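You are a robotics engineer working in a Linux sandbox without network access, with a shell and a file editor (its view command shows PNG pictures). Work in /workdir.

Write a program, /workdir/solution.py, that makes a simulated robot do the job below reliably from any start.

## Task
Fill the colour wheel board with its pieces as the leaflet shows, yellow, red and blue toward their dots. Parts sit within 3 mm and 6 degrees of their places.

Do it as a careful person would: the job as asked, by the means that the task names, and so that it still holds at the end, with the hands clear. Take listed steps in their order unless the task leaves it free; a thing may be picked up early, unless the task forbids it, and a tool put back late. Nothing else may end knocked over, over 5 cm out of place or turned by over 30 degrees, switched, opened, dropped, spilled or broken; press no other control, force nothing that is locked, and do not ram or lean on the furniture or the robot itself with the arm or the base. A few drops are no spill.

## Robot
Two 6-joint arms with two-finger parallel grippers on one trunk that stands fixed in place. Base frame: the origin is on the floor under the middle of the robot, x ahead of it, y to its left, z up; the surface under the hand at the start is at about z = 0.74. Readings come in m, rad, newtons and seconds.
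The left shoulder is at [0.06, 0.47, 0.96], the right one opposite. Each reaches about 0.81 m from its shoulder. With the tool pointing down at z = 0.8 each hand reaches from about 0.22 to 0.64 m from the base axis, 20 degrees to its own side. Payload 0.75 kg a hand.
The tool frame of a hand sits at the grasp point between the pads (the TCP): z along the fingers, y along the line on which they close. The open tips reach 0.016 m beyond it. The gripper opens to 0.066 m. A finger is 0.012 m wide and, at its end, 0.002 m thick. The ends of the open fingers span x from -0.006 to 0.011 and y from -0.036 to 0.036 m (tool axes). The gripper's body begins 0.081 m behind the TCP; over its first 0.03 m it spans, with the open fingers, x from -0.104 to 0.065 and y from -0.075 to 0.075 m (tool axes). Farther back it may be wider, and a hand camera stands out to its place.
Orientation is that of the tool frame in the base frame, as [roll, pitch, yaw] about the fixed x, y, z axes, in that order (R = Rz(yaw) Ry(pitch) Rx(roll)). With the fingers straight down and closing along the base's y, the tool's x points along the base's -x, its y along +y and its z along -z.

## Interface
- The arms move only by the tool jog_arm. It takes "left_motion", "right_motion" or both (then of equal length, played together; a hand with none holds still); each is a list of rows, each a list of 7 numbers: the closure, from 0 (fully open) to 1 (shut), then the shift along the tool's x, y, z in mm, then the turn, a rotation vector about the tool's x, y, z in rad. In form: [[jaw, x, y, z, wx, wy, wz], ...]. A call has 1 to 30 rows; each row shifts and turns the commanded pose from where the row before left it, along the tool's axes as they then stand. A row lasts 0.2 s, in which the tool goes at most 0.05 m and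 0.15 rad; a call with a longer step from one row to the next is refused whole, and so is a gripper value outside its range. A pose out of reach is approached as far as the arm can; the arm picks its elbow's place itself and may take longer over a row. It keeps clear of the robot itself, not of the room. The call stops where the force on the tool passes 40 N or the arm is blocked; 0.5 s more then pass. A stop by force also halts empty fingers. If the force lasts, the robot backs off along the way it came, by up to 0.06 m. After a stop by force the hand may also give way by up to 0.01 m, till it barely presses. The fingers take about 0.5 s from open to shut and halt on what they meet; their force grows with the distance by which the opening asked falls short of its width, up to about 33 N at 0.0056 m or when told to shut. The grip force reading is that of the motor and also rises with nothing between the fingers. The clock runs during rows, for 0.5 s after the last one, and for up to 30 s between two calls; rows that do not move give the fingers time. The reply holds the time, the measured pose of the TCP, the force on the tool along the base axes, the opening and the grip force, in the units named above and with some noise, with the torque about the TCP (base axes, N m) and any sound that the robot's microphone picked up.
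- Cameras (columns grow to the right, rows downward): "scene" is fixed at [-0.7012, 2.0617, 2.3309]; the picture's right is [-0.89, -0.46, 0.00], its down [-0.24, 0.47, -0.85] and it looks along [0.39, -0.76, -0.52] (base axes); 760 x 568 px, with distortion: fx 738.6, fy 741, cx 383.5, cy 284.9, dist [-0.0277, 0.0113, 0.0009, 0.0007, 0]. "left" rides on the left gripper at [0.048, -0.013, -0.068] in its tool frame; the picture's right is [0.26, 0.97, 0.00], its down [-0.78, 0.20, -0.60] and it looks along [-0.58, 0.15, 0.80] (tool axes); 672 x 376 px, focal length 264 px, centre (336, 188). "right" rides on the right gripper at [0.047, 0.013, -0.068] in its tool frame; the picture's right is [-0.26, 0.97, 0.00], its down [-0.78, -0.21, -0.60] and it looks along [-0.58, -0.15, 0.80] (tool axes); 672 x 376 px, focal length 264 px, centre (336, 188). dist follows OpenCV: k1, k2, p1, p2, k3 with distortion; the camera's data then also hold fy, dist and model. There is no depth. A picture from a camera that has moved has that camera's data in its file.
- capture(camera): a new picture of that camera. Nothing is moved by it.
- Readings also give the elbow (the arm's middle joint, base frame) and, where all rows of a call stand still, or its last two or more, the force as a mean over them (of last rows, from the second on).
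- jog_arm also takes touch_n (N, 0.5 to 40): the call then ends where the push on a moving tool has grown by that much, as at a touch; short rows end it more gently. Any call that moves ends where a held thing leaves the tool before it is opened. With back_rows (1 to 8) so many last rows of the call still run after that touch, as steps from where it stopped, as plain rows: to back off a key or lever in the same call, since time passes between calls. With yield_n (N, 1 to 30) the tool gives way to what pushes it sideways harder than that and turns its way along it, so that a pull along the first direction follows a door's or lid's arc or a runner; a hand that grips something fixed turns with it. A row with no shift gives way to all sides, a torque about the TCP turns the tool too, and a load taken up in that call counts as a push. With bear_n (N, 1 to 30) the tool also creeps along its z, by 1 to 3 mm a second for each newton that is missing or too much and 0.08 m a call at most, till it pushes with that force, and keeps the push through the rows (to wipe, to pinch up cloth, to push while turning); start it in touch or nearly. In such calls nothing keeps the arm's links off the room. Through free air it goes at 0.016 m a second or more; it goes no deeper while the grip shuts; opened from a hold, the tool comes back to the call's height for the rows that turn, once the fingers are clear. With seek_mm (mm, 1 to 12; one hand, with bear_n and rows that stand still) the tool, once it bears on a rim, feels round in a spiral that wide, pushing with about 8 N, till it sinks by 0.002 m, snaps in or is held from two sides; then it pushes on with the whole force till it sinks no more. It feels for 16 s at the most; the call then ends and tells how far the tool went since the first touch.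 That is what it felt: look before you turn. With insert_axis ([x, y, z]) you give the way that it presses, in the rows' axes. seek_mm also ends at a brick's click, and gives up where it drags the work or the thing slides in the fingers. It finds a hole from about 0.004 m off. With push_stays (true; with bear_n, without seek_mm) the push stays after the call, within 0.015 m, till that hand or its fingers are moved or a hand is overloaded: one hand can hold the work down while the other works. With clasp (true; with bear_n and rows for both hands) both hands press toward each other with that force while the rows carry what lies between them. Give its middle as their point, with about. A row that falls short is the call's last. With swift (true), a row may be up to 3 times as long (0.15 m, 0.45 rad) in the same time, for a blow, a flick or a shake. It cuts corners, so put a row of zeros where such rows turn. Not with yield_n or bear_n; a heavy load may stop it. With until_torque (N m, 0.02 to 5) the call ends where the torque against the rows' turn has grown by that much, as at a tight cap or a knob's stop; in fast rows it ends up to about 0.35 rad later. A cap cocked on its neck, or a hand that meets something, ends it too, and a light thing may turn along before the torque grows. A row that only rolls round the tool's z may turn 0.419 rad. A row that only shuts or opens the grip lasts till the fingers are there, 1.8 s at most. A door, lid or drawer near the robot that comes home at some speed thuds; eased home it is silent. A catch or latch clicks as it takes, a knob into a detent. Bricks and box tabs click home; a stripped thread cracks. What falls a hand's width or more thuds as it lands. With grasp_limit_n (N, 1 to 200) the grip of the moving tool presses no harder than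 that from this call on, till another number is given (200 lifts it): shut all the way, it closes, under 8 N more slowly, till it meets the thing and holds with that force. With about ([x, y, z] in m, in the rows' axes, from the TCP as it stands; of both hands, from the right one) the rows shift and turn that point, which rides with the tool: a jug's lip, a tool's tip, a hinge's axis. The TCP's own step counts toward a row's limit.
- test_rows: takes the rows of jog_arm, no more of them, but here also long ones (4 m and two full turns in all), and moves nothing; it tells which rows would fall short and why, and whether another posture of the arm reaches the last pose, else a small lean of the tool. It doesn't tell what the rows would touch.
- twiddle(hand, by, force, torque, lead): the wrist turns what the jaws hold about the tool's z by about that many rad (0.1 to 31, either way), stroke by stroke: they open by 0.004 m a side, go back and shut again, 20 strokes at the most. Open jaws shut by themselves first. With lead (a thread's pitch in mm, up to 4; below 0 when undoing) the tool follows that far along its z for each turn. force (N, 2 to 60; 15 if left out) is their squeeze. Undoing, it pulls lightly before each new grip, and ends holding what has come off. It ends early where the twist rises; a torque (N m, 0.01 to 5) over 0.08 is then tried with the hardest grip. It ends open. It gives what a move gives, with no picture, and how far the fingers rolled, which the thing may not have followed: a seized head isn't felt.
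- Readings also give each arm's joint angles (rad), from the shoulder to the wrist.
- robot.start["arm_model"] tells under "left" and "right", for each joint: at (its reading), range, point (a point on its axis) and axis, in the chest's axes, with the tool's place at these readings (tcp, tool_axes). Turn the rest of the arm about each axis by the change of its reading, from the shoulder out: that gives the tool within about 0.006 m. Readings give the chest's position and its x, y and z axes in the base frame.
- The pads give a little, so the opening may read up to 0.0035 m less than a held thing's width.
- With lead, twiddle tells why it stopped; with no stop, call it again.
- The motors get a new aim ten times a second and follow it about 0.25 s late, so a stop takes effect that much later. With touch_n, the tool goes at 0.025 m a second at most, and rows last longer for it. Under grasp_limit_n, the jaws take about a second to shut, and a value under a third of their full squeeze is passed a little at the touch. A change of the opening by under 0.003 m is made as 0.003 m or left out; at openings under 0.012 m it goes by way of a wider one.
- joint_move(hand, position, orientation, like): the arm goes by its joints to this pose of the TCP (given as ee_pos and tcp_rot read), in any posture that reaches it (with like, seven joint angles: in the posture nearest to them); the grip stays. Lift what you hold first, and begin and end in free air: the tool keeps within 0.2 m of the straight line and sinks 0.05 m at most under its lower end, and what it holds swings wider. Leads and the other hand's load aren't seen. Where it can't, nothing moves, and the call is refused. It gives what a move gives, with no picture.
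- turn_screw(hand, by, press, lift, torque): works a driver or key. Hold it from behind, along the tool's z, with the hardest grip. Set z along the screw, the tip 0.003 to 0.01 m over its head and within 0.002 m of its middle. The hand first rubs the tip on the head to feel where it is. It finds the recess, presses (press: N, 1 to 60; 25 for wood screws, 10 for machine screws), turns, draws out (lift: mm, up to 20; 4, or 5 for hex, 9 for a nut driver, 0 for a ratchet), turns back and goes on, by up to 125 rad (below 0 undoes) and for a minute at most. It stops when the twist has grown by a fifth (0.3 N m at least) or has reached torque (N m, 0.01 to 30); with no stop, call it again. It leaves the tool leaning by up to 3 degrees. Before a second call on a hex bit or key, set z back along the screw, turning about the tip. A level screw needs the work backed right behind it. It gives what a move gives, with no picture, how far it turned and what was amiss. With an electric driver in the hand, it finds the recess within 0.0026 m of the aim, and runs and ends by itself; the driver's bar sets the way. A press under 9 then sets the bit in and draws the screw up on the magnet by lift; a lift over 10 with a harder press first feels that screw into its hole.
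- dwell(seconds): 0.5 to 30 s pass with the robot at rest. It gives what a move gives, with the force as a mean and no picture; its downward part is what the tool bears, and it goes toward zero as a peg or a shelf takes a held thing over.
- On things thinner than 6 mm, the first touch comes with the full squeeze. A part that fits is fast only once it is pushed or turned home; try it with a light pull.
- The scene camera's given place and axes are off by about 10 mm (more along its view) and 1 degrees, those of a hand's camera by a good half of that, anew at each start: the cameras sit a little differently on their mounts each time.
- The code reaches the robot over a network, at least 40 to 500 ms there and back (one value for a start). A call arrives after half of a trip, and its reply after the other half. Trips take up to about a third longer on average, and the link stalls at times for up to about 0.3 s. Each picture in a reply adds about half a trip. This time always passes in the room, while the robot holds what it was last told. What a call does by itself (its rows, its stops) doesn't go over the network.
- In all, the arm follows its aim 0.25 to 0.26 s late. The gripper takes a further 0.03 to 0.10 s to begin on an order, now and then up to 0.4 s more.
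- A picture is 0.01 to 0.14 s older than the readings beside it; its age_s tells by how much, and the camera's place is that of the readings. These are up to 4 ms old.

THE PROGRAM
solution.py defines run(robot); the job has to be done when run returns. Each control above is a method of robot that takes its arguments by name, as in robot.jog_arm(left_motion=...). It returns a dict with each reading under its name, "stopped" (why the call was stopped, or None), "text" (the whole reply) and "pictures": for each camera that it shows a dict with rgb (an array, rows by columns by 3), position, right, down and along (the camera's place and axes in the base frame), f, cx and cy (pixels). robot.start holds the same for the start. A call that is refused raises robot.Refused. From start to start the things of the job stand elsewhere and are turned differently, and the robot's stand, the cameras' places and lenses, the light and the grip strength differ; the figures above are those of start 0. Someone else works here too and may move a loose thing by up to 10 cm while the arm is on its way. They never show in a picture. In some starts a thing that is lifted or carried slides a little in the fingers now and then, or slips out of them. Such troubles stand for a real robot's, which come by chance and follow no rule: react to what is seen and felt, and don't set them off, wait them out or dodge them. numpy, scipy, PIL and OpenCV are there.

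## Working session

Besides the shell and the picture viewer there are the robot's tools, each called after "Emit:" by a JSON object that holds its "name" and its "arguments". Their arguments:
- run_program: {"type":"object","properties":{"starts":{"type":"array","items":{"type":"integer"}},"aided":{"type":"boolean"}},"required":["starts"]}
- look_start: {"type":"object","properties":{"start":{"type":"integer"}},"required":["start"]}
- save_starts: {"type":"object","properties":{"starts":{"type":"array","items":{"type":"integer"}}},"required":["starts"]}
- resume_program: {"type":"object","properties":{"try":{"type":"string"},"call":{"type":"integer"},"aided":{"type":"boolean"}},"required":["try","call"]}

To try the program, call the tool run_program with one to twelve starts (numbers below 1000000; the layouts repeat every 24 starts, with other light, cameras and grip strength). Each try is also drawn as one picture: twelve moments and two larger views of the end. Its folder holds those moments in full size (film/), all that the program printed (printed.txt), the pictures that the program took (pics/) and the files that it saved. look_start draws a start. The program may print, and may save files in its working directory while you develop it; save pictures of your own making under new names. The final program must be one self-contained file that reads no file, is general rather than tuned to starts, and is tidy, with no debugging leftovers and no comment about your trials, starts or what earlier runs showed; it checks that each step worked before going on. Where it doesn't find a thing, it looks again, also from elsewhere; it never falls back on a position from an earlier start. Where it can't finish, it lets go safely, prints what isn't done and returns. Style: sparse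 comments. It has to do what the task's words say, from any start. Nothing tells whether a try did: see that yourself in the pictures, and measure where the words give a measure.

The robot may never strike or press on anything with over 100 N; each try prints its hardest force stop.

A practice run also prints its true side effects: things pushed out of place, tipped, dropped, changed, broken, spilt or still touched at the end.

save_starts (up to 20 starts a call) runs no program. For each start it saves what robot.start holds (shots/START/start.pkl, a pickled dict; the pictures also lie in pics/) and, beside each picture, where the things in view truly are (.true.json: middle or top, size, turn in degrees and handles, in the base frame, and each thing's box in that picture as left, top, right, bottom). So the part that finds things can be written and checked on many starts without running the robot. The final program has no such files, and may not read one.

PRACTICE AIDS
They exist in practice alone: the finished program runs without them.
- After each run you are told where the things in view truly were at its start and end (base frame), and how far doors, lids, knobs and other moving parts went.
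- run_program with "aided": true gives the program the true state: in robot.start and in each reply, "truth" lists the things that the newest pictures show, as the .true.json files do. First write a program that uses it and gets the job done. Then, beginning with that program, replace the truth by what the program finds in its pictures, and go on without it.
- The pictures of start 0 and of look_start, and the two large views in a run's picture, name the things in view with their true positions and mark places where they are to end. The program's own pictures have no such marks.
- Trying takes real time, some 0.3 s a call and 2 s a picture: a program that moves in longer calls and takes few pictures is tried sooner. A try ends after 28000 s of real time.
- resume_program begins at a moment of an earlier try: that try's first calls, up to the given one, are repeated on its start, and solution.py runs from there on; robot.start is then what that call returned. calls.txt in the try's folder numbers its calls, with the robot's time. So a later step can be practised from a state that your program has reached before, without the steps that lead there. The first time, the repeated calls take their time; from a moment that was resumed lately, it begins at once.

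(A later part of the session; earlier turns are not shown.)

```bash
cd /workdir && cat src/d_scene.py src/e_plan.py
```

```text
# ---------------------------------------------------------------- the scene

class Thing:
    """The board or a piece at one place, with the fits that show it there."""

    def __init__(self, kind, pose, fits=()):
        self.kind, self.pose, self.fits = kind, pose, list(fits)


def level(fit, height):
    """The fit's pose, moved along the line of sight to this height and laid flat."""
    eye, pose = fit.view.pose[:3, 3], fit.world
    return flat(eye + (pose[:3, 3] - eye) * (height - eye[2]) / (pose[2, 3] - eye[2]), yaw_of(pose))


def weights_of(fit, kind):
    spread = np.linalg.inv(fit.information / 2 + np.diag([400] * 3 + [10] * 3))
    sight = inv(fit.pose)[:3, 3] * (.002 if kind == 'board' else .015)
    spread += np.diag(np.square([.4 * MM] * 3 + [.2 * DEG if kind == 'board' else DEG] * 3))
    spread[:3, :3] += np.outer(sight, sight)
    return np.linalg.cholesky(np.linalg.inv(spread)).T


def calibrate(arms, things):
    """Adjust the arms' errors and the things' places till all pictures agree."""
    things = [thing for thing in things if thing.fits]
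    owner, fits = zip(*[(k, fit) for k, thing in enumerate(things) for fit in thing.fits])
    owner = np.array(owner)
    weights = np.array([weights_of(fit, things[k].kind) for k, fit in zip(owner, fits)])
    unseen = inv(np.array([fit.pose for fit in fits]))
    readings, side = np.array([fit.view.q for fit in fits]), np.array([arms.index(fit.view.arm) for fit in fits])
    heights = [thing.pose[2, 3] for thing in things]
    count = len(arms) * len(DOUBT)

    def misses(x):
        cameras = np.zeros_like(unseen)
        for k, (arm, errors) in enumerate(zip(arms, x[:count].reshape(len(arms), -1))):
            arm.assume(errors * DOUBT)
            cameras[side == k] = arm.tool(readings[side == k]) @ arm.mount
        places = x[count:].reshape(-1, 3)
        poses = flat(np.c_[places[:, :2], heights], places[:, 2])
        for thing, pose in zip(things, poses):
            thing.pose = pose
        return (weights @ untwist(unseen @ inv(cameras) @ poses[owner])[..., None])[..., 0]

    x = np.concatenate([arm.errors / DOUBT for arm in arms] + [(*t.pose[:2, 3], yaw_of(t.pose)) for t in things])
    prior = np.r_[np.ones(count), np.zeros(len(x) - count)]
    for rounds in range(4):
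        miss = misses(x)
        slope = np.stack([(misses(x + 1e-6 * e) - miss) / 1e-6 for e in np.eye(len(x))], -1)
        size = norm(miss, axis=1)
        trust = 1 / (1 + (size / max(4, 2 * np.median(size))) ** 2)
        x -= np.linalg.solve(np.einsum('n,nij,nik->jk', trust, slope, slope, optimize=True) + np.diag(prior + 1e-3),
                             np.einsum('n,nij,ni->j', trust, slope, miss) + prior * x)
        if abs(misses(x) - miss).max() < .5:
            break


def rough_board(views, filled=False):
    """Middle of the wood-coloured disc in these pictures, which may be filled with pieces."""
    xs, ys = .5 + span(.35, .004), span(.4, .004)
    cells = lift(grid(xs, ys), TABLE_Z + BOARD_H).reshape(len(xs), len(ys), 3)
    radius = np.hypot(*np.mgrid[-40:41, -40:41]) * .004
    disc = np.float32(radius < RIM_R - .004) - (abs(radius - RIM_R - .02) < .014)
    score = 0
    for view in views:
        uv = view.project(inv(view.pose), cells)
        known, warm, rgb = (view.sample(image, uv) for image in (view.free(), view.warm, view.im))
        red, green = rgb[..., 0], rgb[..., 1]
        wood = (warm > .1) & (warm < .6) & (green > .65 * red) & (green < 1.03 * red) & (red > 100)
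        wood |= filled & (abs(chroma_of(rgb)) > .3)
        score = score + cv2.filter2D(np.float32((2. * wood - 1) * known), -1, disc, borderType=cv2.BORDER_CONSTANT)
    return cells.reshape(-1, 3)[score.argmax()]


def dots_turn(fits):
    """Turn of the board's frame, in sixths, that brings the yellow, red and blue dots to their places."""
    score = np.zeros(6)
    for fit in fits:
        view, free = fit.view, fit.view.free()
        for k, colour in itertools.product(range(6), ('yellow', 'red', 'blue')):
            middle = DOT_R * circle(60 * DEG * k + yaw_of(seat((colour, 'kite'))))
            uv = view.project(fit.pose, lift(middle + grid(*[span(2 * MM, MM)] * 2)))
            chroma = chroma_of(view.sample(view.im, uv)) * view.sample(free, uv)
            score[k] += (np.clip(abs(chroma) - .3, 0, 1) * (hue_gap(np.angle(chroma) / DEG, HUE[colour]) < 14)).mean()
    return score.argmax() if score.max() > 0 else None


def hue_gap(a, b):
    return abs(wrap((a - b) * DEG)) / DEG


def gather(sightings):
    """The pieces that these sightings show, each with its paint, its hue and the weight of its evidence."""
    groups, pieces = [], []
    for sighting in sorted(sightings, key=lambda s: -s.weight):
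        pose = level(sighting.fit, PIECE_Z)
        for first, members in groups:
            if apart(first, pose) < .022:
                members.append(sighting)
                break
        else:
            groups.append((pose, [sighting]))
    for _, members in groups:
        kind = max(OUTLINE, key=lambda k: sum(s.weight for s in members if s.kind == k))
        members = [s for s in members if s.kind == kind and s.weight > .03]
        if sum(s.weight for s in members) > .25:
            pose = level(members[0].fit, PIECE_Z)
            piece = Thing(kind, pose, [s.fit for s in members if s.weight > .25
                                       and abs(wrap(yaw_of(s.fit.world) - yaw_of(pose))) < 15 * DEG])
            piece.hue = np.angle(sum(s.weight * abs(s.paint) ** 2 * np.exp(1j * s.hue * DEG) for s in members)) / DEG
            piece.paint, piece.weight = members[0].paint, sum(s.weight for s in members)
            pieces.append(piece)
    return pieces


def name_pieces(pieces, hues):
    """Give the names of these hues to the pieces whose shapes and hues suit them best."""
    names = list(hues)
    cost = [[(hue_gap(p.hue, hues[name]) / 6) ** 2 + 99 * (p.kind != name[1]) - 4 * min(p.weight, 1.5) for p in pieces]
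            + [4] * len(names) for name in names]
    return {names[i]: pieces[j] for i, j in zip(*linear_sum_assignment(cost)) if j < len(pieces)} if names else {}


class Relief:
    """Heights of what stands on the table, widened by a margin."""
    CELL, CORNER = 3 * MM, np.array([-.3, -1.2])

    def __init__(self, board, pieces, leaflet):
        self.heights = np.full((500, 800), TABLE_Z, np.float32)
        self.fill(board, BOARD_HULL)
        for piece in sorted(pieces, key=lambda p: p.pose[2, 3]):
            self.fill(piece.pose, lift(OUTLINE[piece.kind]))
        for piece in pieces:
            self.fill(piece.pose, KNOB_HULL)
        self.heights = cv2.dilate(self.heights, cv2.getStructuringElement(cv2.MORPH_ELLIPSE, (5, 5)))
        self.leaflet = leaflet

    def fill(self, pose, hull):
        points = apply(pose, hull)
        cells = cv2.convexHull(np.int32((points[:, :2] - self.CORNER)[:, ::-1] / self.CELL * 8))
        cv2.fillConvexPoly(self.heights, cells, float(points[:, 2].max()), cv2.LINE_8, 3)

    def under(self, points):
        cells = np.clip(np.int32((points[..., :2] - self.CORNER) / self.CELL + .5), 0, np.subtract(self.heights.shape, 1))
        return self.heights[cells[..., 0], cells[..., 1]]

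    def clearance(self, points):
        return np.minimum(points[..., 2] - self.under(points), self.leaflet.distance(points) - .008).min(-1)


class Leaflet:
    """The leaflet leans back over its base; its frame lies in the middle of its foot line, x toward the back."""
    LEAN, WIDTH, LENGTH = 30 * DEG, .42, .305
    RISE, FACE = np.array([np.sin(LEAN), 0, np.cos(LEAN)]), np.array([-np.cos(LEAN), 0, np.sin(LEAN)])

    def __init__(self, pose, margin=0.):
        self.pose, self.half, self.top = pose, self.WIDTH / 2 + margin, self.LENGTH * self.RISE
        self.hull = np.array([(x, y, z) for x, z in ((0, 0), self.top[::2], (self.top[0], 0)) for y in (-self.half, self.half)])

    def distance(self, points):
        points = apply(inv(self.pose), points)
        return np.max([points @ self.FACE, points[..., 2] - self.top[2], abs(points[..., 1]) - self.half], 0)

    def found_in(self, views):
        """The leaflet placed by its eight printed wheels, searched near this guess."""
        moves = grid(span(.025, .005), span(.1, .004), span(4 * DEG, 2 * DEG))
        poses = self.pose @ flat(lift(moves[:, :2]), moves[:, 2])
        wheels = grid((np.arange(4) - 1.5) * .1011, [.065, .194])[:, None]
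        rings = [(wheels + r * circle(np.arange(12) * 30 * DEG)).reshape(-1, 2) @ [(0, 1, 0), self.RISE] for r in (.039, .049)]
        score, count = 0, 100
        for view in views:
            if inv(inv(view.pose) @ self.pose)[:3, 3] @ self.FACE > .12:
                colour = cv2.GaussianBlur(np.float32(np.clip(abs(chroma_of(view.im)) / .2, 0, 1)), (0, 0), 1.2)
                inner, outer = (view.project(inv(view.pose) @ poses, ring) for ring in rings)
                known = view.sample(view.free(), inner)
                score += (known * (view.sample(colour, inner) - view.sample(colour, outer))).sum(1)
                count += known.sum(1)
        return Leaflet(poses[np.argmax(score / count)]) if np.max(score / count) > .15 else self


# ---------------------------------------------------------------- planning

PINCH = np.array([2.3, 0, 11.5]) * MM
READY = 28 * MM
CARRY_Z = TABLE_Z + 75 * MM
SIGHT = np.array([-.28, 0, .96])
HAND_POINTS = np.array(
    [(x, s * y, z) for s in (-1, 1) for x, y, z in (
        (-4, 16, 12), (8, 16, 12), (-10, 24, -5), (12, 24, -5), (-16, 32, -22), (15, 32, -22), (-22, 40, -38), (19, 40, -38),
        (29, 40, -48), (28, 18, -45), (-30, 40, -60), (-15, 75, -81), (15, 75, -81), (-15, 55, -81), (15, 55, -81),
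        (-20, 75, -110), (20, 75, -110), (56, 12, -62), (56, 35, -62), (66, 12, -78), (66, 35, -78), (70, 35, -110),
        (-95, 8, -85), (-95, 26, -85), (-70, 26, -82), (-45, 26, -81), (-104, 26, -110), (-104, 8, -110),
        (-70, 40, -150), (50, 40, -150), (-40, 45, -210), (40, 45, -210))]) * MM
YAWS = np.arange(36) * 10 * DEG
TILTS = np.array([0, -10, 10, -18, 18, -25, 25, -31, 31, -36, 36, -40, 40, -43, -46, -49]) * DEG
TURNS = about(2, YAWS)[:, None] @ about(1, TILTS) @ HAND_DOWN
# Tool poses in a piece's frame that pinch its knob; the more the hand leans, the higher it takes it.
GRASPS = frame(TURNS, np.multiply.outer(3 + 5 * abs(np.sin(TILTS)) + 5 * np.cos(TILTS), UP) * MM) @ frame(pos=-PINCH)
LOOK_BACK = shift(-.015, 0, -.045)
# A piece goes in toe first: tipped, short of its place, and deep enough to be led there by the pocket's walls.
TOE = {kind: np.array([pick(OUTLINE[kind][:, 0]), 0, -THICK]) for kind, pick in (('segment', min), ('kite', max), ('triangle', max))}


def tipped(kind, short):
    way = np.sign(TOE[kind][0])
    return frame(about(1, way * 10 * DEG), TOE[kind] + (-way * short, 0, POCKET - 3.7 * MM)) @ frame(pos=-TOE[kind])


ENTRY = {'segment': tipped('segment', 6 * MM), 'kite': tipped('kite', 3.5 * MM), 'triangle': tipped('triangle', 4 * MM)}


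def grown(kind, margin):
    """Points over a piece and this margin around it."""
    points = grid(span(.07, .007), span(.07, .007))
    return lift(points[depth_in(kind, points) > -margin])


def raised(pose, height):
    return shift(0, 0, height) @ pose


def at_carry_height(pose):
    return raised(pose, max(CARRY_Z - pose[2, 3], .02))


def strain(arm, tools, relief, leeway=1):
    """Cost of tool poses: near 0 where they are easy, over 20 where tight, over 100 where out of reach or blocked."""
    q = arm.joints(tools)
    room = np.minimum(q - JOINT_RANGE[0], JOINT_RANGE[1] - q)
    gap = relief.clearance(apply(tools, HAND_POINTS))
    cost = (np.clip(1 - room / (.1, .15, .55, .9, .35, .25), 0, 3) ** 2).sum(-1) + 2 * np.clip(1 - gap / .015, 0, 1) ** 2
    excess = np.maximum(-(room / JOINT_RESERVE).min(-1), (.002 - gap) / .005)
    return cost + np.where(excess > 0, 20 + 10 * excess, 0) + 100 * (excess > leeway)


def grasp_costs(arm, pose, relief):
    """Cost of each grasp on a piece at this pose, with the way to it and from it."""
    tools = pose @ GRASPS
    stages = (tools, tools @ LOOK_BACK, at_carry_height(pose) @ GRASPS)
    return np.max([strain(arm, stage, relief) for stage in stages], 0) + .5 * (TILTS / (25 * DEG)) ** 2


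def stance(arm, tool):
    x, y, _ = tool[:3, 3] - HAND * tool[:3, 2] - arm.shoulder
    yaw, tilt, side = Rotation.from_matrix(tool[:3, :3] @ HAND_DOWN).as_euler('ZYX')
    return np.array([np.arctan2(y, x), np.hypot(x, y), tool[2, 3], wrap(yaw - np.arctan2(y, x)), tilt, side])


def stance_tool(arm, stances):
    bearing, radius, z, yaw, tilt, side = np.moveaxis(stances, -1, 0)
    rot = about(2, bearing + yaw) @ about(1, tilt) @ about(0, side) @ HAND_DOWN
    xy = arm.shoulder[:2] + radius[..., None] * circle(bearing) + HAND * rot[..., :2, 2]
    return frame(rot, np.concatenate([xy, z[..., None]], -1))


def route(arm, start, goal, relief, load=np.zeros((0, 3))):
    """Tool poses from start to goal, as low and level as the joints and the obstacles allow."""
    a, b = stance(arm, start), stance(arm, goal)
    s = np.linspace(0, 1, 41)[:, None]
    bump = np.sin(np.pi / 2 * np.clip(4 * np.minimum(s, 1 - s), 0, 1))
    detours = grid([0, -.04, .04, -.09, .09, -.16, .16], [0, .03, .08, .16], [0, 1])
    stances = np.tile(a + s * (b - a), (len(detours), 1, 1))
    stances[..., 1:3] += bump * detours[:, None, :2]
    stances[..., 4] *= 1 - bump[:, 0] * detours[:, 2:]
    tools = stance_tool(arm, stances)
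    q = arm.joints(tools)
    room = np.minimum(q - JOINT_RANGE[0], JOINT_RANGE[1] - q).min(-1)
    gap = relief.clearance(apply(tools, np.vstack([HAND_POINTS, load])))
    beyond = np.clip(np.minimum(room[:, [0, -1]].min(1), 0) - room.min(1), 0, None)
    close = np.clip(np.minimum(gap[:, [0, -1]].min(1)[:, None] + .015 * bump[:, 0], .02) - gap, 0, None).max(1)
    cost = (abs(detours) @ (3, 8, .8 if len(load) else .1) + .1 * abs(np.diff(q, axis=1)).sum((1, 2))
            + 60 * beyond + 200 * close)
    best = cost.argmin()
    if beyond[best] > .1 or gap[best].min() < min(gap[best, [0, -1]].min(), 0) - .003:
        raise Setback(f'no free way for the {arm.hand} arm')
    return tools[best, 1:]


def vantage(arm, target, distance, yaw, relief):
    """Tool pose from which the camera sees the target above the fingers, from about that far and that side."""
    tools = frame(TURNS, target - TURNS @ (arm.mount[:3, 3] + distance * SIGHT))
    cost = (strain(arm, tools, relief) + 3 * wrap(YAWS - yaw)[:, None] ** 2 + 4 * (TILTS - .1) ** 2
            + np.clip(1 - relief.clearance(apply(tools, HAND_POINTS)) / .05, 0, 1) * 5)
    best = np.unravel_index(cost.argmin(), cost.shape)
    return tools[best], cost[best]
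```

```bash
cd /workdir && sed -n 1,300p src/f_job.py
```

```text
# ---------------------------------------------------------------- the job

COARSE = np.array([1.5 * MM] * 3 + [1.5 * DEG] * 3)
FINE = np.array([.5 * MM] * 2 + [MM] + [DEG] * 2 + [.4 * DEG])
HOVER = np.array([MM] * 2 + [2.5 * MM] + [1.5 * DEG] * 2 + [.6 * DEG])
SWEEP = ((.3, .3, 0), (.48, .3, 0), (.66, .3, 0), (.48, .14, -90), (.48, .32, -90), (.48, .5, -90))
TRIES = 8


class Job:
    """A piece is loose (its pose known), lost, in a hand or placed (its pose in the board's frame known)."""

    def __init__(self, robot):
        self.arms = [Arm(robot, 'left'), Arm(robot, 'right')]
        self.views = [View(robot.start['pictures'][arm.hand], arm) for arm in self.arms]
        self.busy = set(self.arms)
        self.board = self.leaflet = self.ground = None
        self.loose, self.placed, self.last_seen, self.strays, self.landmarks = {}, {}, {}, [], []
        self.hues = {name: HUE[name[0]] for name in ORDER}
        self.paints = {name: .7 * np.exp(1j * hue * DEG) for name, hue in self.hues.items()}
        self.name = self.holder = self.held = None
        self.failures, self.doubtful, self.inspected = Counter(), False, False

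    # Moving about

    def standing(self):
        return {**self.loose, **{name: Thing(p.kind, self.board.pose @ p.pose) for name, p in self.placed.items()}}

    def relief(self, without=None):
        return Relief(self.board.pose, [p for name, p in self.standing().items() if name != without] + self.strays, self.leaflet)

    def travel(self, arm, goal, opening=None):
        """Go up, across and down to the goal, with the other arm out of the way."""
        for other in self.busy - {arm}:
            self.park(other)
        self.busy.add(arm)
        self.move(arm, goal, opening)

    def move(self, arm, goal, opening=None):
        start = arm.tool()
        load = apply(self.held, body_hull(self.name[1])) if arm is self.holder else np.zeros((0, 3))
        low = CARRY_Z + (.015 if len(load) else 0)
        above = [raised(pose, max(low - pose[2, 3], 0)) for pose in (start, goal)]
        legs = [(arm.line(above[0]), .02)] if above[0][2, 3] > start[2, 3] + .004 else []
        legs.append((route(arm, *above, self.relief(), load), .035))
        if above[1][2, 3] > goal[2, 3]:
            legs.append((arm.line(goal, above[1]), .015))
        arm.follow(legs, opening)

    def park(self, arm):
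        self.move(arm, frame(HAND_DOWN, arm.shoulder + (.3, .06 * np.sign(arm.shoulder[1]), .04)))
        self.busy.discard(arm)

    def look_at(self, target, distance, yaw, arm=None):
        relief = self.relief()
        options = {a: vantage(a, target, distance, yaw * DEG, relief) for a in ([arm] if arm else self.arms)}
        arm = min(options, key=lambda a: options[a][1] - (a in self.busy))
        if options[arm][1] > 100:
            return None
        self.travel(arm, options[arm][0], None if self.holder else OPENING)
        return arm.look()

    # Finding things

    def clear_mask(self, view):
        mask = view.free()
        if view.arm is self.holder:
            view.cover_piece(mask, inv(view.arm.mount) @ self.held, self.name[1], 4)
        return mask

    def pieces_in(self, view, middle=(.5, 0), half=(.33, .7)):
        mask, seen = view.free(), inv(view.pose)
        view.cover(mask, seen @ self.board.pose, BOARD_HULL)
        view.cover(mask, seen @ self.leaflet.pose, self.leaflet.hull)
        for piece in self.placed.values():
            view.cover_piece(mask, seen @ self.board.pose @ piece.pose, piece.kind)
        return find_pieces(view, mask, PIECE_Z, middle, half)

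    def survey(self):
        """Find the board, the leaflet and the pieces, and learn from them where the hands truly are."""
        self.board = Thing('board', flat(rough_board(self.views), 0))
        self.leaflet = Leaflet(flat(self.board.pose[:3, 3] + (.115, -.015, -BOARD_H), 0), .07)
        self.landmarks, close, wide = [self.board], [], self.views[:2]
        for arm in sorted(self.arms, key=lambda a: abs(a.tool()[1, 3])):
            side, change = np.sign(arm.shoulder[1]), 15 * self.failures[None]
            for distance, yaw in ((.26, 0), (.22, -90), (.3, 50)):
                close.append(self.look_at(self.board.pose[:3, 3], distance, (yaw + change) * side, arm))
            for x, y, yaw in SWEEP:
                wide.append(self.look_at(np.array([x, y * side, TABLE_Z]), .42, yaw * side, arm))
            arm.seat = inv(fit_fingers([v for v in close + wide if v and v.arm is arm]).pose @ frame(pos=-FINGERTIP))
            arm.assume(arm.errors)
        self.views = [view for view in wide + close if view]
        self.find_board([view for view in close + wide if view])
        self.leaflet = Leaflet(flat(self.board.pose[:3, 3] + (.14, -.015, -BOARD_H), 0), .06).found_in(self.views)
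        pieces = gather([s for view in self.views for s in self.pieces_in(view)])
        self.loose = name_pieces(pieces, self.hues)
        self.strays = [piece for piece in pieces if piece not in self.loose.values() and piece.weight > .6]
        for name, piece in self.loose.items():
            self.hues[name], self.paints[name] = piece.hue, piece.paint
        self.landmarks += self.loose.values()
        calibrate(self.arms, self.landmarks)
        ground = [apply(p.pose, lift(OUTLINE[p.kind])) for p in self.loose.values()] + [apply(self.board.pose, BOARD_HULL)]
        self.ground = cv2.convexHull(np.float32(np.vstack(ground)[:, :2]))
        note('survey', None, len(self.loose), len(self.strays), len(self.board.fits), self.board.pose[:2, 3] * 1e3, yaw_of(self.board.pose) / DEG)  #DEV

    def find_board(self, views):
        board = self.board
        for view in views:
            known = sum(fit.view.arm is view.arm for fit in board.fits)
            reach = (.02, .02, .009) if known > 1 else (.045, .045, .021)
            turns = [0] if board.fits else np.arange(-20, 40, 10) * DEG
            guess = inv(view.pose) @ board.pose
            fits = [search_board(view, guess @ flat((0, 0, 0), a), view.free(), reach) for a in turns if norm(guess[:3, 3]) < .5]
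            best = max(filter(None, fits), key=lambda f: f.support, default=None)
            if best and best.score > .55 and best.support > 120:
                board.pose = board.pose if board.fits else level(best, BOARD_Z)
                board.fits.append(best)
                calibrate(self.arms, self.landmarks)
        sixths = dots_turn(board.fits)
        if sixths is None:
            raise Setback('the board and its dots were not found')
        spin = flat((0, 0, 0), 60 * DEG * sixths)
        board.pose = board.pose @ spin
        for fit in board.fits if sixths else []:
            fit.pose, both = fit.pose @ spin, np.kron(np.eye(2), spin[:3, :3])
            fit.information = both.T @ fit.information @ both

    def board_in(self, view, guess=None, reach=8):
        """The board in a picture, if it is about where it should be."""
        mask, start = self.clear_mask(view), inv(view.pose) @ (self.board.pose if guess is None else guess)
        for piece in self.loose.values():
            view.cover_piece(mask, inv(view.pose) @ piece.pose, piece.kind)
        fit = Fit(view, start, board_model(view, start, mask, self.placed), [3 * MM] * 2 + [MM] + [.2 * DEG] * 2 + [DEG],
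                  (reach, 6, 4, 3, 2, 2))
        note('board', fit, untwist(inv(start) @ fit.pose) * DEVS)  #DEV
        return fit if fit.score > .42 and fit.support > 35 else None

    def remember_board(self, fit):
        pose = level(fit, BOARD_Z)
        if apart(pose, self.board.pose) > 2 * MM or abs(yaw_of(inv(pose) @ self.board.pose)) > DEG:
            self.board = Thing('board', pose)
            self.landmarks.append(self.board)
        self.board.fits.append(fit)

    def follow_board(self, arm=None):
        """Find the board again after it has been moved."""
        for distance, yaw in ((.3, 0), (.3, 70), (.3, -70), (.4, 0)):
            view = self.look_at(self.board.pose[:3, 3], distance, yaw, arm)
            if view:
                middle = rough_board([view], bool(self.placed))
                fits = [self.board_in(view, flat(middle, yaw_of(self.board.pose) + a), 10) for a in span(30 * DEG, 5 * DEG)]
                fit = max(filter(None, fits), key=lambda f: f.support, default=None)
                if fit and fit.support > 150 and (self.placed or not dots_turn([fit])):
                    return self.remember_board(fit)
        raise Setback('the board was not found again')

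    def lose(self, name, where):
        self.loose.pop(name, None)
        self.last_seen[name] = lift(where[:2], PIECE_Z)

    def settle_at(self, name, fit):
        """Note where a piece lies that may be tilted, or on the board."""
        pose = fit.world
        on_table = lean_of(pose) < 5 * DEG and pose[2, 3] < PIECE_Z + 5 * MM
        self.loose[name] = Thing(name[1], level(fit, PIECE_Z) if on_table else pose)

    def recount(self, view):
        """Take note of the pieces that a picture shows in new places on the table."""
        pieces, hues = gather(self.pieces_in(view)), {n: h for n, h in self.hues.items() if n not in self.placed}
        for name, known in self.loose.items():
            for piece in pieces:
                if apart(piece.pose, known.pose) < .012 and piece.kind == known.kind and hue_gap(piece.hue, hues[name]) < 13:
                    pieces.remove(piece)
                    del hues[name]
                    break
        for name, piece in name_pieces(pieces, hues).items():
            if hue_gap(piece.hue, hues[name]) < (7 if name in self.loose else 13):
                self.loose[name] = piece
                self.strays = [stray for stray in self.strays if apart(stray.pose, piece.pose) > .015]
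                note('recount', None, name, piece.pose[:2, 3] * 1e3, piece.weight)  #DEV

    def search(self, view, name):
        """Look for a piece's paint wherever no other piece accounts for it."""
        mask, camera, paint = view.free(), view.pose, self.paints[name]
        view.cover(mask, inv(camera) @ self.leaflet.pose, self.leaflet.hull)
        for other, piece in self.standing().items():
            if likeness(self.paints[other], paint) > .3:
                view.cover_piece(mask, inv(camera) @ piece.pose, piece.kind, 1)
        painted = cv2.morphologyEx(np.uint8(paint_map(view, paint, mask) > .5), cv2.MORPH_OPEN, np.ones((4, 4)))
        _, _, stats, middles = cv2.connectedComponentsWithStats(painted)
        found = []
        for area, uv in sorted(zip(stats[1:, 4], middles[1:]), key=lambda blob: -blob[0])[:4]:
            ray = camera[:3, :3] @ np.r_[(uv - view.centre) / view.f, 1]
            low, high = ((z - camera[2, 3]) / min(ray[2], -.1) for z in (PIECE_Z + 4 * MM, BOARD_Z + 12 * MM))
            depth = high if norm((camera[:3, 3] + high * ray - self.board.pose[:3, 3])[:2]) < RIM_R else low
            if 3e-4 < area * (depth / view.f) ** 2 < 7e-3 and depth < .4:
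                guesses = inv(camera) @ flat(camera[:3, 3] + depth * ray, YAWS)
                found.append(search_piece(view, name[1], paint, mask, guesses, np.diag([5 * MM] * 2 + [7 * MM] + [14 * DEG] * 2 + [6 * DEG])))
                note('search', found[-1].fit, found[-1].score, found[-1].hue, found[-1].fit.world[:3, 3] * 1e3, lean_of(found[-1].fit.world) / DEG)  #DEV
        best = max((s for s in found if s.shown > .5 and hue_gap(s.hue, self.hues[name]) < 11), key=lambda s: s.score, default=None)
        if best and best.score > .4:
            self.settle_at(name, best.fit)

    def find(self, name):
        """Look for a lost piece where it was last, on the board, and then all over the table."""
        board, change = self.board.pose[:3, 3], 25 * self.failures[name]
        last = self.last_seen.get(name, board)
        stops = [(last, .22, 0), (last, .32, 80), (last, .32, -80), (board, .26, 0), (board, .26, -90), (board, .26, 90)]
        stops += [(np.array([x, y * side, TABLE_Z]), .32, yaw * side) for side in (-1, 1) for x, y, yaw in SWEEP]
        for target, distance, yaw in stops:
            view = self.look_at(target, distance, yaw + change % 50)
            if view:
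                self.recount(view)
            if view and name not in self.loose:
                self.search(view, name)
            if name in self.loose:
                return
        self.failures[name] += 2
        raise Setback('it was not found')

    # Planning

    def free_spots(self, kind, relief, step=.03):
        """Places among the pieces where one more has room, each with the turns at which it has."""
        rim = apply(flat((0, 0, 0), YAWS), grown(kind, 6 * MM))
        for spot in lift(grid(.45 + span(.24, step), span(.39, step)), PIECE_Z):
            if cv2.pointPolygonTest(self.ground, tuple(spot[:2]), True) > .008:
                free = np.flatnonzero(relief.clearance(spot + rim) > .004)
                if len(free) and min(norm((spot - arm.shoulder)[:2]) for arm in self.arms) < .62:
                    yield spot, free

    def relays(self, kind, relief, puts, step):
        """For each grasp, the least cost of getting the piece home, and where to lay it down first."""
        goals, costs = [None], [np.full(puts.shape, np.inf)]
        for spot, free in self.free_spots(kind, relief, step):
            here = np.float32([grasp_costs(arm, frame(pos=spot), relief) for arm in self.arms])
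            goals += [flat(spot, YAWS[k]) for k in free]
            costs += [np.roll(here, -k, 1) for k in free]
        costs, onward = np.float32(costs), np.float32(puts)
        for _ in range(3):
            through = costs + (costs + onward).min((1, 2, 3), keepdims=True) + 2
            through[0] = puts
            onward = through.min(0)
        return onward, np.array(goals + [None], object)[through.argmin(0)]

    def plan(self, name, fussy):
        """Arm, grasp and goal for a piece's next move: its pocket (None), or a free spot on the way there."""
        relief, pose, pocket = self.relief(name), self.loose[name].pose, self.board.pose @ seat(name)
        # After a setback another grasp is preferred.
        whim = min(self.failures[name], 2) * np.random.default_rng(self.failures[name]).random((2, len(YAWS), 1))
        picks = np.array([grasp_costs(arm, pose, relief) for arm in self.arms]) + whim
        puts = np.array([np.maximum(grasp_costs(arm, pocket, relief), strain(arm, pocket @ ENTRY[name[1]] @ GRASPS, relief))
                         for arm in self.arms]) + .5 * (TILTS / (25 * DEG)) ** 2
        onward, goals = puts, np.full(puts.shape, None)
        for step, bearable in ((.03, puts.min() + (3 if fussy else 15)), (.015, puts.min() + 15)):
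            if (picks + onward).min() > bearable:
                onward, goals = self.relays(name[1], relief, puts, step)
        best = np.unravel_index((picks + onward).argmin(), picks.shape)
        note('plan', None, name, self.arms[best[0]].hand, np.array([(picks + onward).min(), TILTS[best[2]] / DEG, best[1] * 10]), goals[best] is not None)  #DEV
        if picks[best] + onward[best] > 100:
            self.lose(name, pose[:3, 3])
            raise Setback('no grasp is in reach')
        return self.arms[best[0]], GRASPS[best[1:]], goals[best]

    # Handling

    def pick(self, name, arm, grasp):
        """Look at a piece closely, take it by its knob and lift it."""
        piece, kind = self.loose[name], name[1]
        self.travel(arm, piece.pose @ grasp @ LOOK_BACK, READY)
        view = arm.look()
        seen = [s for s in (self.pieces_in(view, piece.pose[:2, 3], (.03, .03)) if piece.pose[2, 3] == PIECE_Z else [])
                if s.kind == kind and hue_gap(s.hue, self.hues[name]) < 12 and s.score > .5]
        if seen:
            sighting = max(seen, key=lambda s: s.score)
            self.loose[name] = Thing(kind, level(sighting.fit, PIECE_Z))
        else:
            sighting = search_piece(view, kind, self.paints[name], view.free(), inv(view.pose) @ piece.pose,
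                                    np.diag([5 * MM] * 3 + [8 * DEG] * 3))
            self.settle_at(name, sighting.fit)
        change = untwist(inv(piece.pose) @ self.loose[name].pose)
        note('pick', sighting.fit, len(seen), sighting.score, sighting.hue - self.hues[name], change * DEVS)  #DEV
        if sighting.score < .35 or sighting.shown < .4 or hue_gap(sighting.hue, self.hues[name]) > 12:
            self.lose(name, piece.pose[:3, 3])
            raise Setback('it is not where it was')
        if norm(change[:3]) > 12 * MM or norm(change[3:]) > 15 * DEG:
            raise Setback('it has been moved')
        if seen and piece in self.landmarks and norm(change[:3]) < 6 * MM:
            piece.fits.append(sighting.fit)
        calibrate(self.arms, self.landmarks)
        self.settle_at(name, sighting.fit)
        self.paints[name], pose = sighting.paint, self.loose[name].pose
        arm.follow([(arm.line(raised(pose @ grasp, 2.5 * MM)), .012)])
        arm.settle(pose @ grasp, COARSE, 3)
        held = inv(arm.tool()) @ pose
        arm.grip(0)
        if not 8 * MM < arm.width < 14 * MM:
            raise Setback('the fingers missed the knob')
```

```bash
cd /workdir && sed -n 300,560p src/f_job.py; cat dev/z_log.py dev/dump.py dev/cs.py dev/lib.py dev/h8.py dev/x_sync.py
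```

```text
            raise Setback('the fingers missed the knob')
        # The fingers have drawn the knob into their middle and set it upright between them.
        held = frame(about(0, np.arctan2(-held[1, 2], -held[2, 2]))) @ held
        held[1, 3] -= apply(held, 8 * MM * UP[None])[0, 1]
        self.holder, self.held = arm, held
        del self.loose[name]
        arm.follow([(arm.line(raised(arm.tool(), max(CARRY_Z - pose[2, 3], .04))), .02)])
        self.check_held(arm.look())

    def check_held(self, view):
        if view.width < 6 * MM:
            raise Setback('it has slipped out of the fingers')
        sighting = fit_held(view, self.name[1], self.held)
        note('held', sighting.fit, sighting.score, untwist(inv(self.held) @ view.arm.mount @ sighting.fit.pose) * DEVS, view.width * 1e3)  #DEV
        if sighting.score < .25:
            raise Setback('it cannot be made out in the fingers')
        self.held = view.arm.mount @ sighting.fit.pose

    def release(self):
        arm = self.holder
        arm.relax()
        self.holder = None
        arm.grip(READY)

    def over_pocket(self):
        """Carry the piece to well above its pocket. Returns the fit of the board from there."""
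        arm, place = self.holder, self.board.pose @ seat(self.name)
        entry = place @ ENTRY[self.name[1]]
        if strain(arm, np.array([entry, place]) @ inv(self.held), self.relief(), 2).max() > 100:
            raise Setback('its pocket is out of reach as it is held')
        self.travel(arm, at_carry_height(entry) @ inv(self.held))
        view = arm.look()
        self.check_held(view)
        return self.board_in(view)

    def hover(self):
        """Bring the piece just over its pocket, by sight. Returns the pose that it is to end in."""
        arm, pocket, entry = self.holder, seat(self.name), ENTRY[self.name[1]]
        fit = self.over_pocket()
        if not fit:
            self.follow_board(arm)
            fit = self.over_pocket()
        if fit:
            self.remember_board(fit)
            arm.follow([(arm.line(raised(fit.world @ pocket @ entry, 13 * MM) @ inv(self.held)), .012)])
            view = arm.look()
            self.check_held(view)
            fit = self.board_in(view, fit.world)
        if not fit:
            raise Setback('the board cannot be made out')
        arm.settle(raised(fit.world @ pocket @ entry, 7.5 * MM) @ inv(self.held), HOVER, 4)
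        return fit.world @ pocket

    def enter(self, place):
        """Toe into the pocket, along it to its end, and down flat. True if the piece then lies on its floor."""
        arm, held, kind = self.holder, self.held, self.name[1]
        toe, way = TOE[kind], np.sign(TOE[kind][0])
        push = way * place[:3, 0]

        def pose():
            return inv(place) @ arm.tool() @ held

        def toe_off():
            return apply(pose(), toe[None])[0] - toe

        def step(tag):  #DEV
            note(tag, None, toe_off() * 1e3, untwist(pose())[2:] * DEVS[2:])  #DEV

        step('above')  #DEV
        for _ in range(3):
            arm.creep(arm.miss(place @ ENTRY[kind] @ inv(held)), FINE, rows=4)
            step('entry')  #DEV
            if toe_off()[2] < POCKET - 2.4 * MM:
                break
        else:
            return False
        for _ in range(3):
            ahead, _, height = toe_off() * (way, 1, 1)
            arm.creep(np.r_[max(-ahead, 0) * push - max(height - 2.5 * MM, 0) * UP, 0, 0, 0], FINE * (1, 1, .7, 2, 2, 1), 1.2 * push, 4)
            step('slid')  #DEV
            if way * toe_off()[0] > -MM:
                break
        if not -2 * MM < way * toe_off()[0] < 4.5 * MM:
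            return False
        arm.ease(place @ shift(*toe_off()[:2], 0) @ inv(held))
        step('level')  #DEV
        for _ in range(4):
            if pose()[2, 3] < 1.2 * MM and lean_of(pose()) < 3 * DEG:
                break
            arm.creep(np.r_[0, 0, -max(pose()[2, 3], 0), arm.miss(place @ inv(held))[3:5], 0], FINE, -1.5 * UP, 3)
            step('press')  #DEV
        return pose()[2, 3] < 2.2 * MM

    def insert(self):
        name, arm = self.name, self.holder
        for _ in range(3):
            place = self.hover()
            if self.enter(place):
                break
            arm.relax()
        else:
            self.doubtful = True
            raise Setback('it does not go into its pocket')
        self.release()
        self.placed[name], self.inspected = Thing(name[1], seat(name)), False
        arm.follow([(arm.line(place @ inv(self.held) @ LOOK_BACK), .015)])
        view = arm.look()
        fit = self.board_in(view, place @ inv(seat(name)))
        if not fit:
            self.doubtful = True
        elif not self.check_seated(name, [fit]):
            raise Setback('it does not lie flat in its pocket')

    def check_seated(self, name, fits):
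        """Judge a placed piece by the pictures of these fits of the board; if it is not seated it counts as loose."""
        sightings = []
        for fit in fits:
            view, place = fit.view, fit.pose @ seat(name)
            mask = view.free()
            for other, piece in self.placed.items():
                if other != name:
                    view.cover(mask, fit.pose @ piece.pose, KNOB_HULL)
            if view.sample(mask, view.project(place, TOP_POINTS[name[1]])).mean() > .6:
                sighting, seated = fit_seated(view, name[1], place, self.paints[name], mask)
                if seated:
                    self.placed[name].pose = inv(fit.pose) @ sighting.fit.pose if name[1] != 'segment' else seat(name)
                    return True
                sightings.append(sighting)
        if not sightings:
            return True
        best = max(sightings, key=lambda s: s.score)
        self.lose(name, (self.board.pose @ self.placed.pop(name).pose)[:3, 3])
        if best.score > .35:
            self.settle_at(name, best.fit)
        return False

    def inspect(self):
        """Look the whole board over from several sides."""
        fits = []
        for side, yaw in ((1, -80), (-1, 80), (0, 0)):
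            target = self.board.pose[:3, 3] + (-.02 * (side == 0), .03 * side, 0)
            view = self.look_at(target, .2, yaw)
            if view and (fit := self.board_in(view)):
                fits.append(fit)
            elif view and not fits:
                self.follow_board()
        if not fits:
            raise Setback('the board cannot be made out')
        self.doubtful, self.inspected = False, True
        for name in list(self.placed):
            nearest = sorted(fits, key=lambda f: norm((f.pose @ seat(name))[:3, 3]))
            if self.failures[name] < TRIES - 2 and not self.check_seated(name, nearest):
                self.failures[name] += 2
                print(f'The {" ".join(name)} does not lie flat in its pocket.')

    def put_down(self, goal):
        arm, name = self.holder, self.name
        self.travel(arm, raised(goal, 14 * MM) @ inv(self.held))
        self.check_held(arm.look())
        for _ in range(3):
            arm.creep(arm.miss(goal @ inv(self.held)), COARSE, -2 * UP, 4)
            pose = arm.tool() @ self.held
            note('down', None, untwist(inv(goal) @ pose) * DEVS)  #DEV
            if pose[2, 3] < PIECE_Z + 2 * MM:
                break
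        if pose[2, 3] > PIECE_Z + 7 * MM:
            self.strays.append(Thing(name[1], goal))
            raise Setback('something lies under it')
        self.release()
        self.loose[name] = Thing(name[1], flat(lift(pose[:2, 3], PIECE_Z), yaw_of(pose)))

    def set_aside(self):
        """Lay the held piece on the nearest free spot."""
        arm, relief = self.holder, self.relief()
        goals = np.concatenate([flat(spot, YAWS[free]) for spot, free in self.free_spots(self.name[1], relief)])
        cost = strain(arm, goals @ inv(self.held), relief) + strain(arm, raised(goals, .06) @ inv(self.held), relief)
        self.put_down(goals[np.argmin(cost + 10 * apart(goals, arm.tool()))])

    def back_off(self):
        """After a setback: see what the fingers still hold, and take the hand up out of the way."""
        if self.holder and self.holder.width < 6 * MM:
            self.lose(self.name, (self.holder.tool() @ self.held)[:3, 3])
            self.holder = None
        for arm in self.busy:
            if arm is not self.holder and arm.opening < READY:
                arm.grip(READY)
            if arm.tool()[2, 3] < CARRY_Z:
                arm.follow([(arm.line(raised(arm.tool(), CARRY_Z + .01 - arm.tool()[2, 3])), .015)])

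    def advance(self):
        """Do the next thing that the job needs. False when nothing is left to do."""
        left = [name for name in ORDER if name not in self.placed and self.failures[name] < TRIES]
        if self.holder:
            self.set_aside()
        elif self.ground is None:
            self.survey()
        elif self.doubtful or not (left or self.inspected):
            self.name = None
            self.inspect()
        elif left:
            self.name = name = left[0]
            if name not in self.loose:
                self.find(name)
            for moves in range(5):
                arm, grasp, goal = self.plan(name, moves == 0)
                self.pick(name, arm, grasp)
                if goal is None:
                    self.insert()
                    note('truth', None, truth_of(name))  #DEV
                    return True
                self.put_down(goal)
            raise Setback('its pocket stays out of reach')
        else:
            return False
        return True

    def work(self):
        troubled = False
        while self.failures[None] < 4 and max(self.failures.values(), default=0) < TRIES + 5:
            try:
                if troubled:
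                    self.back_off()
                troubled = False
                if not self.advance():
                    return
            except Setback as why:
                print(f'{" ".join(self.name or ["board"]).capitalize()}: {why}.')
                note('SETBACK', None, self.name, why)  #DEV
                self.failures[self.name] += 1
                troubled = True

    def finish(self):
        """Let go of what is held, take the hands clear and tell what is not done."""
        for arm in list(self.busy):
            try:
                if arm is self.holder:
                    tool = arm.tool()
                    load = apply(tool @ self.held, body_hull(self.name[1]))
                    arm.follow([(arm.line(raised(tool, -self.relief().clearance(load))), .01)])
                    self.release()
                self.park(arm)
            except Setback as why:
                print(f'The {arm.hand} hand could not be taken clear: {why}.')
        missing = [' '.join(name) for name in ORDER if name not in self.placed]
        print('Not in their places: ' + ', '.join(missing) if missing else 'All 18 pieces lie in their places.')


def run(robot):
    job = Job(robot)
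    try:
        job.work()
    finally:
        job.finish()


import pickle as _pk, time as _tm
np.set_printoptions(suppress=True, linewidth=200, precision=2)
class _Rec:
    def __init__(s, robot):
        s._r = robot; s.start = robot.start; s.Refused = robot.Refused; s.log = [('start', {}, dict(robot.start))]; s.time = 0; s.truth = {}
        s._see(robot.start)
    def _see(s, r):
        s.time = r.get('time', s.time)
        for t in r.get('truth') or []: s.truth[t['name']] = t
    def __getattr__(s, name):
        def call(**kw):
            try: r = getattr(s._r, name)(**kw)
            except s.Refused as e:
                s.log.append((name, kw, str(e))); raise
            s._see(r); s.log.append((name, kw, dict(r)))
            if r.get('stopped'): print('STOP', len(s.log) - 1, r['stopped'])
            return r
        return call
    def save(s):
        out = []
        for n, kw, r in s.log:
            if isinstance(r, dict) and r.get('pictures'):
                r = dict(r, pictures={c: dict(p, rgb=cv2.imencode('.png', np.asarray(p['rgb']))[1]) for c, p in r['pictures'].items()})
            out.append((n, kw, r))
        _pk.dump(out, open('log.pkl', 'wb'))
_run = run
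def run(robot):
    global REC
    REC = _Rec(robot); t0 = _tm.time()
    try: _run(REC)
    finally:
        REC.save(); print('calls', len(REC.log), 'sim', REC.time, 'real', round(_tm.time() - t0), 'cpu', round(_tm.process_time()))
_NOTES = open('notes.txt', 'w')
def note(tag, fit=None, *a):
    k = len(REC.log) - 1
    s = f'{k} {tag} ' + (f'{fit.score:.2f}/{fit.count} ' if fit else '') + ' '.join(str(np.round(x, 1)) if isinstance(x, np.ndarray) else f'{x:.4g}' if isinstance(x, float) else str(x) for x in a)
    print(s, file=_NOTES, flush=True)
DEVS = np.array([1e3, 1e3, 1e3, 57.3, 57.3, 57.3])
def truth_of(name):
    t = REC.truth.get(' '.join(name)); return t and (t['centre'], t['yaw'], t['tilt'])
# replay a run with the program that made it; dump vision cases
import sys,pickle,json,cv2,numpy as np,glob,os
RUN,srcdir=sys.argv[1],sys.argv[2]
exec(''.join(open(f).read() for f in sorted(glob.glob(f'/workdir/{srcdir}/[a-y]_*.py'))))
L=pickle.load(open(f'/workdir/runs/{RUN}/log.pkl','rb'))
class Refused(Exception): pass
class End(BaseException): pass
def dec(r):
    if isinstance(r,dict) and r.get('pictures'): return dict(r,pictures={c:dict(p,rgb=cv2.imdecode(p['rgb'],1)) for c,p in r['pictures'].items()})
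    return r
class Replay:
    Refused=Refused
    def __init__(s): s.start=dec(L[0][2]);s.k=0
    def _next(s,name):
        s.k+=1
        if s.k>=len(L) or L[s.k][0]!=name: raise End(s.k)
        if isinstance(L[s.k][2],str): raise Refused(L[s.k][2])
        return dec(L[s.k][2])
    def capture(s,**kw): return s._next('capture')
    def jog_arm(s,**kw): return s._next('jog_arm')
R=Replay();C=[]
DEVS = np.array([1e3, 1e3, 1e3, 57.3, 57.3, 57.3])
def truth_of(n): return None
_vi=View.__init__
def vi(s,p,a):
    s.k=R.k;s.white0=a.white.copy();_vi(s,p,a)
View.__init__=vi
def note(tag,fit=None,*a):
    if tag in('held','board','pick','seated','search'):
        fr=sys._getframe(1).f_locals
        view=fr['view'];arm=view.arm
        c=dict(run=RUN,tag=tag,k=view.k,hand=arm.hand,errors=arm.errors.copy(),seat=arm.seat.copy(),white=view.white0,q=view.q,width=view.width,name=J.name,
               truth={t['name']:t for t in L[view.k][2].get('truth') or []},held=None if J.holder is not arm else J.held.copy(),
               board=J.board.pose.copy(),placed={n:p.pose.copy() for n,p in J.placed.items()},loose={n:p.pose.copy() for n,p in J.loose.items()},
               paints=dict(J.paints),hues=dict(J.hues),pose=fit.pose if fit else None,score=fit.score if fit else None)
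        if tag=='board': c['start']=fr['start']
        if tag=='pick': c['guess']=fr['piece'].pose
        if tag=='seated': c.update(place=fr['place'],name=sys._getframe(2).f_locals['name'],sunk=fr['sunk'].fit.pose,free=fr['free'].fit.pose,boardfit=sys._getframe(2).f_locals['fit'].pose)
        C.append(c)
J=Job(R)
try: J.work()
except End as e: print('end',e)
print(RUN,R.k,len(L),len(C))
pickle.dump(C,open(f'cases/{RUN}.pkl','wb'))
from lib import *
import copy,functools,os
@functools.lru_cache(8)
def rawlog(run): return pickle.load(open(f'/workdir/runs/{run}/log.pkl','rb'))
class St:
    def __init__(s,run): s.start=rawlog(run)[0][2]
def cases(pat,tag=None): return [c for f in sorted(glob.glob(f'/workdir/cases/{pat}.pkl')) for c in pickle.load(open(f,'rb')) if tag in(None,c['tag'])]
def view_of(c):
    a=Arm(St(c['run']),c['hand']);a.seat=c['seat'];a.assume(c['errors']);a.white=c['white'];a.q=c['q'];a.width=c['width']
    p=rawlog(c['run'])[c['k']][2]['pictures'][c['hand']]
    return View(dict(p,rgb=cv2.imdecode(p['rgb'],1)),a)
def arm_of(c):
    a=Arm(St(c['run']),c['hand']);a.seat=c['seat'];a.assume(c['errors']);a.q=c['q'];a.width=c['width'];return a
CEN={'segment':-1.1,'kite':5.85,'triangle':5.75}
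def tr(c,name=None):
    return c['truth'].get(' '.join(name or c['name']))
def vs_truth(c,world,name=None):
    name=name or c['name'];t=tr(c,name)
    if not t: return None
    cen=apply(world,np.array([[CEN[name[1]]*MM,0,3.5*MM]]))[0]
    d=world[:3,:3].T@(cen-t['centre'])*1e3
    return np.r_[d,wrap(np.arctan2(world[1,0],world[0,0])-(t['yaw']+90)*DEG)/DEG,lean_of(world)/DEG-t['tilt']]
def draw(im,v,pose,kind,col,sc=1):
    poly(im,v,pose,lift(OUTLINE[kind]),col,sc);poly(im,v,pose,KNOB_R*RING+KNOB_H*UP,col,sc)
def sheet(ims,n,name='v/s.png'):
    ims=list(ims)
    while len(ims)%n: ims.append(ims[0]*0)
    cv2.imwrite(name,np.vstack([np.hstack(ims[i:i+n]) for i in range(0,len(ims),n)]))
import sys,glob,pickle,json,time
sys.path.insert(0,'/workdir');sys.path.insert(0,'/workdir/dev')
from mont import mont
exec(compile(''.join(open(f).read() for f in sorted(glob.glob('/workdir/src/[a-y]_*.py'))),'/workdir/dev/_all.py','exec'))
open('/workdir/dev/_all.py','w').write(''.join(open(f).read() for f in sorted(glob.glob('/workdir/src/[a-y]_*.py'))))
np.set_printoptions(suppress=True,linewidth=200,precision=2)
def picpose(pic): return frame(Rotation.from_matrix(np.stack([pic['right'],pic['down'],pic['along']],1)).as_matrix(),pic['position'])
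def canvas(v,sc=1): return cv2.resize(np.uint8(np.clip(v.im[...,::-1],0,255)),None,fx=sc,fy=sc,interpolation=cv2.INTER_CUBIC)
def poly(im,v,T,P,col=(0,0,0),sc=1):
    cv2.polylines(im,[np.int32(((v.project(T,P)+.5)*sc-.5)*16)],True,col,1,cv2.LINE_AA,4)
def dots(im,uv,col=(255,0,0),sc=1):
    for u in uv:
        if abs(u).max()<2000: cv2.circle(im,tuple(np.int32(((u+.5)*sc-.5)*16)),12,col,-1,cv2.LINE_AA,4)
def text(im,s,uv,col=(0,0,0),sc=1): cv2.putText(im,s,tuple(np.int32(np.clip(uv*sc,-999,9999))),0,.4,col,1,cv2.LINE_AA)
def load(run):
    L=pickle.load(open(f'/workdir/runs/{run}/log.pkl','rb'))
    for n,kw,r in L:
        if isinstance(r,dict):
            for p in (r.get('pictures') or {}).values():
                if np.ndim(p['rgb'])<3: p['rgb']=cv2.imdecode(p['rgb'],1)
    return L
class Refused(Exception): pass
class End(BaseException): pass
class Replay:
    Refused=Refused
    def __init__(s,run):
        s.L=load(run);s.start=s.L[0][2];s.k=0;s.truth={}
    def _next(s,name):
        s.k+=1
        if s.k>=len(s.L) or s.L[s.k][0]!=name: raise End(s.k)
        r=s.L[s.k][2]
        for t in r.get('truth') or []: s.truth[t['name']]=t
        return r
    def capture(s,**kw): return s._next('capture')
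    def jog_arm(s,**kw): return s._next('jog_arm')
DEVS = np.array([1e3, 1e3, 1e3, 57.3, 57.3, 57.3])
def truth_of(name): return None
def note(*a): pass
from cs import *
ims=[]
for a in sys.argv[1:]:
    run,k,tag,*nm=a.split('/');run=run if '_' in run else '013_start'+run
    c=[c for c in cases(run,tag) if c['k']==int(k) and (not nm or c['name'][0]==nm[0] and c['name'][1]=='segment')][0];v=view_of(c);kind=c['name'][1]
    im=canvas(v,2);im=np.uint8(255*(im/255.)**.7)
    g=inv(v.pose)@c['guess'] if tag=='pick' else c['place']
    draw(im,v,g,kind,(255,255,255),2);draw(im,v,c['pose'] if tag=='pick' else c['free'],kind,(0,0,255),2)
    if tag=='seated': draw(im,v,c['sunk'],kind,(0,255,0),2)
    x,y=np.int32(v.project(g,np.zeros((1,3)))[0]*2);im=np.pad(im,((200,200),(200,200),(0,0)))[y+20:y+380,x:x+400].copy()
    t=tr(c);text(im,f"{a} {t and (t['centre'][2],t['tilt'])}",np.array([3,12]),(0,255,255));ims.append(im)
sheet(ims,4)
def run(robot):
    job = Job(robot)
    for arm in job.arms:
        pos = np.array(robot.start[arm.hand + '_ee_pos']) + (0, 0, .01)
        r = robot.joint_move(hand=arm.hand, position=pos.tolist(), orientation=[np.pi, 0, np.pi], like=robot.start[arm.hand + '_joint angles'])
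        print(r['time'], pos, r[arm.hand + '_ee_pos'], r[arm.hand + '_tcp_rot'], r['stopped'], r['text'][:80] if not r['text'].startswith('time') else '')
        arm.read(r); arm.aim = unchain(frame(HAND_DOWN, pos - arm.shoulder))
    job.survey()
    rng = np.random.default_rng(0)
    for arm in job.arms:
        n = 0
        while n < 22:
            s = np.sign(arm.shoulder[1])
            pose = flat((rng.uniform(.3, .62), s * rng.uniform(-.05, .4), .83), 0)
            c = grasp_costs(arm, pose, job.relief()) + 4 * rng.random((36, 1))
            if c.min() > 20: continue
            g = GRASPS[np.unravel_index(c.argmin(), c.shape)]
            try:
                job.travel(arm, pose @ g); arm.follow([(arm.line(raised(pose @ g, -.03)), .012)]); arm.follow([(arm.line(raised(pose @ g, .02)), .015)]); n += 1
            except Setback as e: print(e)
```

```bash
cd /workdir && export OMP_NUM_THREADS=1 && ls cases runs | head -60 && python dev/h8.py 21/563/pick 21/862/pick 5/590/seated 21/494/seated 14/768/seated && cat runs/013_start21/printed.txt | head -60
```

```text
cases:
013_start0.pkl
013_start14.pkl
013_start18.pkl
013_start21.pkl
013_start5.pkl
013_start6.pkl

runs:
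003_start5
004_start0
005_start0
006_start0
006_start24
007_start0
008_start0
008_start24
009_start0
010_start0
011_start0
011_start12
011_start17
011_start22
011_start3
011_start5
012_start0
012_start22
013_start0
013_start14
013_start18
013_start21
013_start5
013_start6
014_start14
014_start6
Yellow segment: no grasp is in reach.
Yellow segment: no grasp is in reach.
Yellow segment: no grasp is in reach.
Yellow segment: no grasp is in reach.
Yellow segment: no grasp is in reach.
Yellow segment: no grasp is in reach.
Yellow segment: no grasp is in reach.
Yellow segment: no grasp is in reach.
Green segment: the board cannot be made out.
Green segment: the board cannot be made out.
Green segment: the board cannot be made out.
Green segment: the board cannot be made out.
Green segment: the board cannot be made out.
Green segment: the board cannot be made out.
Green segment: the board cannot be made out.
Violet segment: the board cannot be made out.
Violet segment: it is not where it was.
Violet segment: it is not where it was.
Violet segment: it is not where it was.
Violet segment: it does not lie flat in its pocket.
Violet segment: its pocket is out of reach as it is held.
Violet segment: the board cannot be made out.
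Orange segment: it is not where it was.
Magenta segment: it does not go into its pocket.
Amber segment: the board cannot be made out.
Amber segment: the board cannot be made out.
Amber segment: the board cannot be made out.
Amber segment: it is not where it was.
Not in their places: yellow segment
calls 893 sim 1708.9 real 2016 cpu 161
```

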